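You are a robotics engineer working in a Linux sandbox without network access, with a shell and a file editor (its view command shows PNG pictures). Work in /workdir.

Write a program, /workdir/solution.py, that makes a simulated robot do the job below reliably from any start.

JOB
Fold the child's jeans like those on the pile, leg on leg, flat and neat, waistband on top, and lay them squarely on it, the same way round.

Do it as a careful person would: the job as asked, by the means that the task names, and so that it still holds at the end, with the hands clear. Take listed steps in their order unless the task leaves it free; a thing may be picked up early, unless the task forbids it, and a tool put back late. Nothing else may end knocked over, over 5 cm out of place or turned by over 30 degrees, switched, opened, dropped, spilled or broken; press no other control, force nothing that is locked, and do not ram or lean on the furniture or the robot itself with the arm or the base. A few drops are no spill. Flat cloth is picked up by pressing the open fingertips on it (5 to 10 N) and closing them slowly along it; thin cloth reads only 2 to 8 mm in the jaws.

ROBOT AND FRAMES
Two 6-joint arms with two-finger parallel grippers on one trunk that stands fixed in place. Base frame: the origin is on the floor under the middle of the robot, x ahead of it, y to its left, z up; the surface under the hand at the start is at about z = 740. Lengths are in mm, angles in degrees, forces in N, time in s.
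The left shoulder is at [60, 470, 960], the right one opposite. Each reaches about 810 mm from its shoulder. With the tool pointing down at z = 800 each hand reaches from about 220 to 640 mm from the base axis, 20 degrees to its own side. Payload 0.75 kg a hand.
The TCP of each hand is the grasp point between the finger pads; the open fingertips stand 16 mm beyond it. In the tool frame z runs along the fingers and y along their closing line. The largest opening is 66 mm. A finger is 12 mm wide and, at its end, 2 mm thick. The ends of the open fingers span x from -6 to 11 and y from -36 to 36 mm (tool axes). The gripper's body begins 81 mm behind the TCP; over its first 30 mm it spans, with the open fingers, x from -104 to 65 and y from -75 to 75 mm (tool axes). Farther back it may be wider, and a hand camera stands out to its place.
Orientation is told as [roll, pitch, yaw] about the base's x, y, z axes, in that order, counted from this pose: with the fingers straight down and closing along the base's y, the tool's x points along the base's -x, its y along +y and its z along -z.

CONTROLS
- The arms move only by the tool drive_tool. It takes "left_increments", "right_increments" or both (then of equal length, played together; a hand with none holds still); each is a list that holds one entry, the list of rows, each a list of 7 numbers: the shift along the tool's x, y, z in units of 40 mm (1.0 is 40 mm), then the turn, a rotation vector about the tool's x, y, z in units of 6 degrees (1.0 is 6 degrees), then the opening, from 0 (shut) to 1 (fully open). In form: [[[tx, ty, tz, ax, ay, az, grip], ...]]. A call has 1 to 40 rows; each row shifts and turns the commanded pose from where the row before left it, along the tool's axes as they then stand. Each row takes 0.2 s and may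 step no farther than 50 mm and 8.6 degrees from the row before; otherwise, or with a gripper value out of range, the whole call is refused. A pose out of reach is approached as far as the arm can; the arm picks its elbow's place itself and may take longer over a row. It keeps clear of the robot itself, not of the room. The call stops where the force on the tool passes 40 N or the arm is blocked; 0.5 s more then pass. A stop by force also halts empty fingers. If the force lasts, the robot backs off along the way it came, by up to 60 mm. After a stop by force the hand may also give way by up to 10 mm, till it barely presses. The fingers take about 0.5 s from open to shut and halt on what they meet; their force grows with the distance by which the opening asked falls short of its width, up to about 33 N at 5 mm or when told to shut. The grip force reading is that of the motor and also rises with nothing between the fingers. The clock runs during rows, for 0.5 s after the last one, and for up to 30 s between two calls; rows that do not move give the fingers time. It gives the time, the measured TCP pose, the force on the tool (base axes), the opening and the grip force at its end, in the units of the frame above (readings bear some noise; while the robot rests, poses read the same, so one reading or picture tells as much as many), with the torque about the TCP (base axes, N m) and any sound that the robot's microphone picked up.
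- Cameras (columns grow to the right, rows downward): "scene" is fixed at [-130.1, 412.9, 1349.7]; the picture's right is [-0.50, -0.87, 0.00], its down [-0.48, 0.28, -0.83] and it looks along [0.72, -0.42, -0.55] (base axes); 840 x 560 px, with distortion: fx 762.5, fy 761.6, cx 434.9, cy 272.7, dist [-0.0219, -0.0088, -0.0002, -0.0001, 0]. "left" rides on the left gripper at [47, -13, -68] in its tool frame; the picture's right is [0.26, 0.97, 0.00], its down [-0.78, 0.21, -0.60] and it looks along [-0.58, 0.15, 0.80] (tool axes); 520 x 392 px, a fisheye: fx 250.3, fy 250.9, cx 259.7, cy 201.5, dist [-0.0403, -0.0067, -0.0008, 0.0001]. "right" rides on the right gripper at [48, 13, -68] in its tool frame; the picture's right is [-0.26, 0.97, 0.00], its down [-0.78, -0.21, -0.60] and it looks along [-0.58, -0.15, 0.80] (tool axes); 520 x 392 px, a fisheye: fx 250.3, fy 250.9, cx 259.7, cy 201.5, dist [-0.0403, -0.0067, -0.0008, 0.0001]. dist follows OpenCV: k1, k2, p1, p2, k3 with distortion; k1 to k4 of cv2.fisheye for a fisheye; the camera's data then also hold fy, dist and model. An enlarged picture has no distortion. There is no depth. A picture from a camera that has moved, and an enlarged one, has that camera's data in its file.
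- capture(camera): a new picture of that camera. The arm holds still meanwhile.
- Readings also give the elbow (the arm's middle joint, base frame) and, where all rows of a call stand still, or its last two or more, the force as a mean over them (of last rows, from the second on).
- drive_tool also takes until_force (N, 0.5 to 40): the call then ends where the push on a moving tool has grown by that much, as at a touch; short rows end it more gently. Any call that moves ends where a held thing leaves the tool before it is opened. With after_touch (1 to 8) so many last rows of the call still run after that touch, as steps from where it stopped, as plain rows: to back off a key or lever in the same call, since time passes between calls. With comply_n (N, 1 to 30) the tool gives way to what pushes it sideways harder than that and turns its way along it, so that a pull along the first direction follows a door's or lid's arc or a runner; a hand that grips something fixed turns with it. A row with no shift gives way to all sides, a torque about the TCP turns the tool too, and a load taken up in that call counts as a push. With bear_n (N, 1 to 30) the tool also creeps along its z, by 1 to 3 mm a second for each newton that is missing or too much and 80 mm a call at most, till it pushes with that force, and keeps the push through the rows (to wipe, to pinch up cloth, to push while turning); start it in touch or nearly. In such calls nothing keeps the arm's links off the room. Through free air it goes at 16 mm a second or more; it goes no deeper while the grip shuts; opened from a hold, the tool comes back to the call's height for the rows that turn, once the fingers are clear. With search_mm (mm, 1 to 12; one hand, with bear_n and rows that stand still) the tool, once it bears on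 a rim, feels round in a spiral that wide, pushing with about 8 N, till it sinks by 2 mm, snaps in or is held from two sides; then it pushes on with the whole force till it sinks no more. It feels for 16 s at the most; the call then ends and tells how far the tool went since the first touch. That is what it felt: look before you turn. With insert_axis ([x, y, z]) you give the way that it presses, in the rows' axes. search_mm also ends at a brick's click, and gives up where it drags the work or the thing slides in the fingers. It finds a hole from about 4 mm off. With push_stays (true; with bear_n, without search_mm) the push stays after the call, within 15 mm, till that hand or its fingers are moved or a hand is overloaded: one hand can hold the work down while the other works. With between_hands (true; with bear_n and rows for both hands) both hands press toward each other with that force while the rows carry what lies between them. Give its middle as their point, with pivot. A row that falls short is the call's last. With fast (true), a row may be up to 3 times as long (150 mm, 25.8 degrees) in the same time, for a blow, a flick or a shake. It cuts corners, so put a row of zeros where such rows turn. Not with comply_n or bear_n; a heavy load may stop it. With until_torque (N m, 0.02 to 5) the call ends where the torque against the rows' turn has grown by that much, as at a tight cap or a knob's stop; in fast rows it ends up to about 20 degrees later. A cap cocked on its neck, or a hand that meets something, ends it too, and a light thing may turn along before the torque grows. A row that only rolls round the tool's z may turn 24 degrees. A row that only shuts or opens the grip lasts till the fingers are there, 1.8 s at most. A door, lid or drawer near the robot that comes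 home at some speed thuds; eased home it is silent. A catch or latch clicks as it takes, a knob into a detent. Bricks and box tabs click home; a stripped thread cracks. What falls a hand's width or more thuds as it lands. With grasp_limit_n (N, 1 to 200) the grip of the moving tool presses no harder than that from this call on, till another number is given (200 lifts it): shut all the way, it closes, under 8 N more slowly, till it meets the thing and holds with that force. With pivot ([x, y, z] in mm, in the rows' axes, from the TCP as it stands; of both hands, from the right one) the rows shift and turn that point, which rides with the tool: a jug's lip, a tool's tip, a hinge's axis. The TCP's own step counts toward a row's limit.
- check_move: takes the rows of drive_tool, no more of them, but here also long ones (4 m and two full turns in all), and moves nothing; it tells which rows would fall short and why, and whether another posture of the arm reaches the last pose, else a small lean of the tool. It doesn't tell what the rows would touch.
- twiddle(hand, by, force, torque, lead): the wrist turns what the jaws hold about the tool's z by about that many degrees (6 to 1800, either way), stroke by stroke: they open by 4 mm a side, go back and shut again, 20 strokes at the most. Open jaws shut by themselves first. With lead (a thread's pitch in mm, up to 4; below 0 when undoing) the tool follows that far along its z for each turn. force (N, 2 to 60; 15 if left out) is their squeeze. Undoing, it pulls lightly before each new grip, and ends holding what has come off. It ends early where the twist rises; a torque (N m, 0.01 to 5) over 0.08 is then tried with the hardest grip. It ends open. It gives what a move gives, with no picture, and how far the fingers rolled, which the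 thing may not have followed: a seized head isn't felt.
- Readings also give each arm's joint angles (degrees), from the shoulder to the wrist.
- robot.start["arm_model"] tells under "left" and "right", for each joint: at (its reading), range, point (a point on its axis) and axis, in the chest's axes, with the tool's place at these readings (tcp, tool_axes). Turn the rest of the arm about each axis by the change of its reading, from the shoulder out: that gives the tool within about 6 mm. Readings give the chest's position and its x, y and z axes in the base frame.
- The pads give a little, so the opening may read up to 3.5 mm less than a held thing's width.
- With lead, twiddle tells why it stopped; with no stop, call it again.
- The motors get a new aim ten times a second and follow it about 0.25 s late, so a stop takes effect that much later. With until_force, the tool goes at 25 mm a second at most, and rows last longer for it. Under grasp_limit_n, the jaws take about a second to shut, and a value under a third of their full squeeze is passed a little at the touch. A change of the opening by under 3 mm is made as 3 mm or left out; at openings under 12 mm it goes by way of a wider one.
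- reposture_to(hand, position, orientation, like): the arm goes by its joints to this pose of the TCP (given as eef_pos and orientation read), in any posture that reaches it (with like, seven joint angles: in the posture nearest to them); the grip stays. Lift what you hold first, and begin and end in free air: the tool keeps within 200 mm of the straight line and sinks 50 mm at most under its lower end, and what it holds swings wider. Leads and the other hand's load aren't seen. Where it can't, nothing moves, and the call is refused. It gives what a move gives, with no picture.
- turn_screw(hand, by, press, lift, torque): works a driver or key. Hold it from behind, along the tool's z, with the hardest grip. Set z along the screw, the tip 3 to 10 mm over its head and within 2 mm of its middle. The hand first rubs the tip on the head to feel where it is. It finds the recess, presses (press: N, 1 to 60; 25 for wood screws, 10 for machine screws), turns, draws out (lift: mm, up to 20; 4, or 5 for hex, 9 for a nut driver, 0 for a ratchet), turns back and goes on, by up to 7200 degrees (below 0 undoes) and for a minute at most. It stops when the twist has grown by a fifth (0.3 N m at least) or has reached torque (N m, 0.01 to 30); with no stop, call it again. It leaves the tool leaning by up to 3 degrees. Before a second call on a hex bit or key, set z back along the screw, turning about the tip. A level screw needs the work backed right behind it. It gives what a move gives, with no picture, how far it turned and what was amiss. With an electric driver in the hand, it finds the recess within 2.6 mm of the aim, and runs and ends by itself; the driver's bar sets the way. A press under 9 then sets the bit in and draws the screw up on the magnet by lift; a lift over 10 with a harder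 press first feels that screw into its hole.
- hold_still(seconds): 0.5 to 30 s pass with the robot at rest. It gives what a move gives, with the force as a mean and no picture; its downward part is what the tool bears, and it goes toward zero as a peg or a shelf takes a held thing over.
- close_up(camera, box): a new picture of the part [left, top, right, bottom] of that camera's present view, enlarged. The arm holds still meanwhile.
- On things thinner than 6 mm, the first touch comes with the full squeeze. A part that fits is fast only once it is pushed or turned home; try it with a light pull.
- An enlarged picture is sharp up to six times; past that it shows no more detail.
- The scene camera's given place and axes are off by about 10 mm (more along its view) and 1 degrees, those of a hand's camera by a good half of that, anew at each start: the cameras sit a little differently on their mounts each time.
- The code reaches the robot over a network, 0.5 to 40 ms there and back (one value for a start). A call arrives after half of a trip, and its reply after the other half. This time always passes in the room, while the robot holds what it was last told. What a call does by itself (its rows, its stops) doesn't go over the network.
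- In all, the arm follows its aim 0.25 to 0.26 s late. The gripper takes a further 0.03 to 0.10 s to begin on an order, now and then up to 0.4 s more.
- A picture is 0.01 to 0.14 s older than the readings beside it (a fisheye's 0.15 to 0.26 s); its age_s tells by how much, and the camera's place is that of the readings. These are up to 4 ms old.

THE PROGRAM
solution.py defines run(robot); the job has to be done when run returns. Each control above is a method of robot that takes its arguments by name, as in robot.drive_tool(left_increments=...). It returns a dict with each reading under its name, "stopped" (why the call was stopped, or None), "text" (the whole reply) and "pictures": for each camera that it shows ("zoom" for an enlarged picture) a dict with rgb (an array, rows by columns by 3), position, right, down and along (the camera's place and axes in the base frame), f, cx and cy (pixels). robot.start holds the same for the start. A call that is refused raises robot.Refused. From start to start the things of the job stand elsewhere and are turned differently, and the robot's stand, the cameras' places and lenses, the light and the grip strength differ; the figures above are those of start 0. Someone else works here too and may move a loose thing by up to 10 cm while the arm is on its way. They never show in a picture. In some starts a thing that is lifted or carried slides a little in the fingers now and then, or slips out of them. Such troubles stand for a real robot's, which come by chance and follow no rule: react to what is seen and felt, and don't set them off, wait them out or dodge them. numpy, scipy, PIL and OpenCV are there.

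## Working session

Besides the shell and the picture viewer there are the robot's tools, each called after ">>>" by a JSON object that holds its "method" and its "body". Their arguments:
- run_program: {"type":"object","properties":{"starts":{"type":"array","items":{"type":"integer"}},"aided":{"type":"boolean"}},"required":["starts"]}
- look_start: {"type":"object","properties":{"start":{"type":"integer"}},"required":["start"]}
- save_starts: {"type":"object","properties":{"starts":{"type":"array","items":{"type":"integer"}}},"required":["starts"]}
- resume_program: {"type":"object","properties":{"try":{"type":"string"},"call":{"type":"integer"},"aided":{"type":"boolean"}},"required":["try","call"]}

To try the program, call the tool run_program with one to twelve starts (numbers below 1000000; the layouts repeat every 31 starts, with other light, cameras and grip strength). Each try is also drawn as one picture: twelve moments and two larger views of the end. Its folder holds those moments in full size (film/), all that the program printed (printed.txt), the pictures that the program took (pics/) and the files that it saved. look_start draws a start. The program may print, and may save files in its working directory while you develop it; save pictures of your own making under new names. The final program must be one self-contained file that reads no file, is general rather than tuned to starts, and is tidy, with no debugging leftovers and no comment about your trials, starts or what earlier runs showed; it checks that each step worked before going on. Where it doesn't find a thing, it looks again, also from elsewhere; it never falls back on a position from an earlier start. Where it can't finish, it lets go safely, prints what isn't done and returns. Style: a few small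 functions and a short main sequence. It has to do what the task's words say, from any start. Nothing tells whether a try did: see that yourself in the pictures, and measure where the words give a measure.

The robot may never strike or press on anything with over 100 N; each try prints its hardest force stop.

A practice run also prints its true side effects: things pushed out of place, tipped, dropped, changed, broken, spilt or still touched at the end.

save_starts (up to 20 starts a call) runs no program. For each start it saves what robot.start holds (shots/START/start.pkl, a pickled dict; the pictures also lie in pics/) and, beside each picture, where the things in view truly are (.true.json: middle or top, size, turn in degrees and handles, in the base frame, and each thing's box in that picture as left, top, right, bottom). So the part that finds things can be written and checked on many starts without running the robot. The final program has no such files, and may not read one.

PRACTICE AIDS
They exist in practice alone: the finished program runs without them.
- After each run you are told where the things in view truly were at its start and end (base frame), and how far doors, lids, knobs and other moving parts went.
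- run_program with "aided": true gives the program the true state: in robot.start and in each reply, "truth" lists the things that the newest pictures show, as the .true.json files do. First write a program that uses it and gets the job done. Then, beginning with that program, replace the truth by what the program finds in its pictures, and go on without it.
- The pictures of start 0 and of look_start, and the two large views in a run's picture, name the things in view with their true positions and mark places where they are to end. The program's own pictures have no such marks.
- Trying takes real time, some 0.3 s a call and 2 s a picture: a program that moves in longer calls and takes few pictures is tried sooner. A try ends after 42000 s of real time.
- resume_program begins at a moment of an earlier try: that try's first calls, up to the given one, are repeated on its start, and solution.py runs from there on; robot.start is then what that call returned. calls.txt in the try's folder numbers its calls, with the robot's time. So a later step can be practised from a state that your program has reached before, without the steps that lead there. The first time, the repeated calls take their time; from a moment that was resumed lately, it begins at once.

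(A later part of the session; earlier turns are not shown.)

>>> {"method": "run_program", "body": {"starts": [0,31,62,93,124,8,14,15,26,1,9,12], "aided": true}}

```text
start 0: the program ran to its end; ended at 134 s after 111 calls; force stops 1, the hardest at 40 N; side effects: none; picture: runs/016_start0/film.png
truly, at the start (base frame, mm): small jeans middle [449.0, 107.0, 744.0], its own corners (two of the hem, then the upper outer ends) [[270.0, -217.0, 749.0], [645.0, -207.0, 749.0], [568.0, 435.0, 748.0], [317.0, 428.0, 751.0]], the middle of its top edge [440.0, 432.0, 742.0], 100% lying open; folded jeans middle [424.0, -385.0, 779.0], turned -90.0 degrees; folded jeans middle [421.0, -388.0, 753.0], turned -93.0 degrees
truly, at the end (base frame, mm): small jeans middle [410.0, -336.0, 795.0], its own corners (two of the hem, then the upper outer ends) [[388.0, -419.0, 829.0], [379.0, -402.0, 819.0], [252.0, -181.0, 776.0], [217.0, -218.0, 746.0]], the middle of its top edge [326.0, -155.0, 742.0], 33% lying open; folded jeans middle [424.0, -385.0, 779.0], turned -90.0 degrees; folded jeans middle [421.0, -388.0, 753.0], turned -93.0 degrees; soap bar middle [762.0, -510.0, 754.0], turned -88.0 degrees

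start 31: the program ran to its end; ended at 133 s after 111 calls; force stops 1, the hardest at 40 N; side effects: none; picture: runs/016_start31/film.png
truly, at the start (base frame, mm): small jeans middle [449.0, 107.0, 744.0], its own corners (two of the hem, then the upper outer ends) [[270.0, -217.0, 749.0], [645.0, -207.0, 749.0], [568.0, 435.0, 748.0], [317.0, 428.0, 751.0]], the middle of its top edge [440.0, 432.0, 742.0], 100% lying open; folded jeans middle [424.0, -385.0, 779.0], turned -90.0 degrees
truly, at the end (base frame, mm): small jeans middle [403.0, -326.0, 793.0], its own corners (two of the hem, then the upper outer ends) [[398.0, -426.0, 831.0], [384.0, -390.0, 828.0], [303.0, -133.0, 751.0], [219.0, -180.0, 751.0]], the middle of its top edge [335.0, -134.0, 742.0], 35% lying open; folded jeans middle [424.0, -385.0, 779.0], turned -90.0 degrees; folded jeans middle [421.0, -388.0, 753.0], turned -93.0 degrees; soap bar middle [762.0, -510.0, 754.0], turned -88.0 degrees

start 62: the program ran to its end; ended at 130 s after 111 calls; force stops 1, the hardest at 40 N; side effects: none; picture: runs/016_start62/film.png
truly, at the start (base frame, mm): small jeans middle [449.0, 107.0, 744.0], its own corners (two of the hem, then the upper outer ends) [[270.0, -217.0, 749.0], [645.0, -207.0, 749.0], [568.0, 435.0, 748.0], [317.0, 428.0, 751.0]], the middle of its top edge [441.0, 432.0, 742.0], 100% lying open; folded jeans middle [424.0, -385.0, 779.0], turned -90.0 degrees; folded jeans middle [421.0, -388.0, 753.0], turned -93.0 degrees
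truly, at the end (base frame, mm): small jeans middle [412.0, -340.0, 795.0], its own corners (two of the hem, then the upper outer ends) [[404.0, -441.0, 822.0], [398.0, -415.0, 815.0], [271.0, -173.0, 756.0], [214.0, -225.0, 749.0]], the middle of its top edge [321.0, -164.0, 742.0], 35% lying open; folded jeans middle [424.0, -385.0, 779.0], turned -90.0 degrees; folded jeans middle [421.0, -388.0, 753.0], turned -93.0 degrees; soap bar middle [762.0, -510.0, 754.0], turned -88.0 degrees

start 93: the program ran to its end; ended at 132 s after 111 calls; force stops 1, the hardest at 40 N; side effects: none; picture: runs/016_start93/film.png
truly, at the start (base frame, mm): small jeans middle [449.0, 107.0, 744.0], its own corners (two of the hem, then the upper outer ends) [[270.0, -217.0, 749.0], [645.0, -207.0, 749.0], [568.0, 435.0, 748.0], [317.0, 428.0, 751.0]], the middle of its top edge [441.0, 432.0, 742.0], 100% lying open; pitcher middle [753.0, 510.0, 825.0], turned -99.0 degrees; folded jeans middle [424.0, -385.0, 779.0], turned -90.0 degrees; folded jeans middle [421.0, -388.0, 753.0], turned -93.0 degrees
truly, at the end (base frame, mm): small jeans middle [436.0, -384.0, 807.0], its own corners (two of the hem, then the upper outer ends) [[405.0, -447.0, 810.0], [392.0, -442.0, 803.0], [539.0, -403.0, 836.0], [520.0, -392.0, 852.0]], the middle of its top edge [528.0, -289.0, 815.0], 23% lying open; folded jeans middle [424.0, -385.0, 779.0], turned -90.0 degrees; folded jeans middle [421.0, -388.0, 753.0], turned -93.0 degrees; soap bar middle [762.0, -510.0, 754.0], turned -88.0 degrees

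start 124: the program ran to its end; ended at 132 s after 111 calls; force stops 1, the hardest at 40 N; side effects: none; picture: runs/016_start124/film.png
truly, at the start (base frame, mm): small jeans middle [449.0, 107.0, 744.0], its own corners (two of the hem, then the upper outer ends) [[270.0, -217.0, 749.0], [645.0, -207.0, 749.0], [568.0, 435.0, 748.0], [317.0, 428.0, 751.0]], the middle of its top edge [440.0, 432.0, 742.0], 100% lying open; pitcher middle [753.0, 510.0, 825.0], turned -99.0 degrees; folded jeans middle [424.0, -385.0, 779.0], turned -90.0 degrees
truly, at the end (base frame, mm): small jeans middle [420.0, -350.0, 794.0], its own corners (two of the hem, then the upper outer ends) [[409.0, -424.0, 824.0], [392.0, -414.0, 808.0], [222.0, -219.0, 777.0], [230.0, -226.0, 744.0]], the middle of its top edge [330.0, -171.0, 757.0], 32% lying open; folded jeans middle [424.0, -385.0, 779.0], turned -90.0 degrees; folded jeans middle [421.0, -388.0, 753.0], turned -93.0 degrees; soap bar middle [762.0, -510.0, 754.0], turned -88.0 degrees

start 8: the program ran to its end; ended at 132 s after 111 calls; force stops 1, the hardest at 40 N; side effects: none; picture: runs/016_start8/film.png
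truly, at the start (base frame, mm): small jeans middle [400.0, 178.0, 744.0], its own corners (two of the hem, then the upper outer ends) [[253.0, -162.0, 749.0], [626.0, -116.0, 749.0], [487.0, 516.0, 748.0], [238.0, 484.0, 751.0]], the middle of its top edge [361.0, 501.0, 742.0], 100% lying open; folded jeans middle [351.0, -308.0, 779.0], turned -78.0 degrees; pitcher middle [703.0, 560.0, 825.0], turned -99.0 degrees; folded jeans middle [343.0, -316.0, 753.0], turned -81.0 degrees
truly, at the end (base frame, mm): small jeans middle [322.0, -115.0, 770.0], its own corners (two of the hem, then the upper outer ends) [[312.0, 5.0, 768.0], [324.0, 11.0, 764.0], [238.0, -337.0, 793.0], [203.0, -356.0, 789.0]], the middle of its top edge [304.0, -378.0, 836.0], 38% lying open; folded jeans middle [351.0, -308.0, 779.0], turned -78.0 degrees; folded jeans middle [343.0, -316.0, 753.0], turned -81.0 degrees

start 14: the program ran to its end; ended at 130 s after 111 calls; force stops 1, the hardest at 40 N; side effects: none; picture: runs/016_start14/film.png
truly, at the start (base frame, mm): small jeans middle [505.0, 129.0, 744.0], its own corners (two of the hem, then the upper outer ends) [[341.0, -203.0, 749.0], [715.0, -176.0, 749.0], [609.0, 462.0, 748.0], [358.0, 443.0, 751.0]], the middle of its top edge [482.0, 453.0, 742.0], 100% lying open
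truly, at the end (base frame, mm): small jeans middle [395.0, -264.0, 723.0], its own corners (two of the hem, then the upper outer ends) [[472.0, -453.0, 797.0], [251.0, -221.0, 416.0], [452.0, -80.0, 759.0], [331.0, -115.0, 743.0]], the middle of its top edge [458.0, -104.0, 744.0], 41% lying open; folded jeans middle [496.0, -405.0, 779.0], turned -118.0 degrees; folded jeans middle [489.0, -410.0, 753.0], turned -120.0 degrees

start 15: the program ran to its end; ended at 135 s after 111 calls; force stops 1, the hardest at 40 N; side effects: none; picture: runs/016_start15/film.png
truly, at the start (base frame, mm): small jeans middle [555.0, 94.0, 744.0], its own corners (two of the hem, then the upper outer ends) [[332.0, -202.0, 749.0], [705.0, -245.0, 749.0], [718.0, 402.0, 748.0], [468.0, 430.0, 751.0]], the middle of its top edge [591.0, 417.0, 742.0], 100% lying open
truly, at the end (base frame, mm): small jeans middle [532.0, -324.0, 792.0], its own corners (two of the hem, then the upper outer ends) [[533.0, -392.0, 831.0], [519.0, -384.0, 816.0], [338.0, -162.0, 769.0], [299.0, -252.0, 746.0]], the middle of its top edge [372.0, -150.0, 743.0], 38% lying open; folded jeans middle [557.0, -367.0, 779.0], turned -100.0 degrees; folded jeans middle [552.0, -376.0, 753.0], turned -102.0 degrees

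start 26: the program ran to its end; ended at 136 s after 112 calls; force stops 2, the hardest at 40 N; side effects: none; picture: runs/016_start26/film.png
truly, at the start (base frame, mm): small jeans middle [371.0, 66.0, 745.0], its own corners (two of the hem, then the upper outer ends) [[186.0, -254.0, 749.0], [556.0, -254.0, 750.0], [498.0, 390.0, 748.0], [247.0, 389.0, 751.0]], the middle of its top edge [370.0, 391.0, 742.0], 100% lying open; pitcher middle [703.0, 510.0, 825.0], turned -99.0 degrees; folded jeans middle [378.0, -348.0, 780.0], turned -74.0 degrees; folded jeans middle [371.0, -357.0, 753.0], turned -77.0 degrees
truly, at the end (base frame, mm): small jeans middle [385.0, -343.0, 808.0], its own corners (two of the hem, then the upper outer ends) [[332.0, -414.0, 817.0], [325.0, -420.0, 812.0], [487.0, -345.0, 835.0], [464.0, -345.0, 846.0]], the middle of its top edge [457.0, -234.0, 822.0], 22% lying open; folded jeans middle [375.0, -345.0, 779.0], turned -73.0 degrees; folded jeans middle [371.0, -357.0, 753.0], turned -77.0 degrees

start 1: the program ran to its end; ended at 130 s after 112 calls; force stops 1, the hardest at 40 N; side effects: none; picture: runs/016_start1/film.png
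truly, at the start (base frame, mm): small jeans middle [474.0, 106.0, 744.0], its own corners (two of the hem, then the upper outer ends) [[275.0, -206.0, 749.0], [650.0, -220.0, 749.0], [613.0, 426.0, 748.0], [362.0, 434.0, 751.0]], the middle of its top edge [486.0, 431.0, 742.0], 100% lying open; folded jeans middle [611.0, -384.0, 779.0], turned -115.0 degrees
truly, at the end (base frame, mm): small jeans middle [553.0, -376.0, 794.0], its own corners (two of the hem, then the upper outer ends) [[576.0, -424.0, 797.0], [463.0, -353.0, 788.0], [706.0, -436.0, 811.0], [500.0, -457.0, 792.0]], the middle of its top edge [616.0, -431.0, 811.0], 30% lying open; folded jeans middle [611.0, -384.0, 779.0], turned -115.0 degrees; folded jeans middle [605.0, -389.0, 753.0], turned -118.0 degrees; soap bar middle [862.0, -510.0, 754.0], turned -88.0 degrees

start 9: the program ran to its end; ended at 59 s after 56 calls; force stops 0; side effects: wash jeans is still touched; picture: runs/016_start9/film.png
truly, at the start (base frame, mm): small jeans middle [418.0, 76.0, 745.0], its own corners (two of the hem, then the upper outer ends) [[245.0, -251.0, 749.0], [618.0, -236.0, 749.0], [532.0, 404.0, 748.0], [282.0, 394.0, 751.0]], the middle of its top edge [405.0, 400.0, 742.0], 100% lying open; pitcher middle [753.0, 510.0, 825.0], turned -99.0 degrees; folded jeans middle [400.0, -358.0, 779.0], turned -110.0 degrees; folded jeans middle [394.0, -365.0, 753.0], turned -112.0 degrees
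truly, at the end (base frame, mm): small jeans middle [321.0, 138.0, 748.0], its own corners (two of the hem, then the upper outer ends) [[251.0, -185.0, 748.0], [274.0, -166.0, 763.0], [293.0, 456.0, 771.0], [295.0, 461.0, 749.0]], the middle of its top edge [405.0, 465.0, 753.0], 50% lying open; folded jeans middle [400.0, -358.0, 779.0], turned -110.0 degrees; folded jeans middle [394.0, -365.0, 753.0], turned -112.0 degrees; pitcher middle [753.0, 510.0, 825.0], turned -99.0 degrees

start 12: the program ran to its end; ended at 141 s after 112 calls; force stops 1, the hardest at 42 N; side effects: none; picture: runs/016_start12/film.png
truly, at the start (base frame, mm): small jeans middle [408.0, 134.0, 744.0], its own corners (two of the hem, then the upper outer ends) [[180.0, -159.0, 749.0], [553.0, -207.0, 749.0], [576.0, 439.0, 748.0], [327.0, 471.0, 751.0]], the middle of its top edge [449.0, 456.0, 742.0], 100% lying open; folded jeans middle [478.0, -403.0, 779.0], turned -68.0 degrees; folded jeans middle [473.0, -412.0, 753.0], turned -71.0 degrees
truly, at the end (base frame, mm): small jeans middle [352.0, -307.0, 773.0], its own corners (two of the hem, then the upper outer ends) [[183.0, -146.0, 748.0], [270.0, -132.0, 750.0], [535.0, -498.0, 801.0], [526.0, -461.0, 841.0]], the middle of its top edge [570.0, -380.0, 804.0], 46% lying open; folded jeans middle [478.0, -403.0, 779.0], turned -68.0 degrees; folded jeans middle [473.0, -412.0, 753.0], turned -71.0 degrees; soap bar middle [762.0, -510.0, 754.0], turned -88.0 degrees
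```

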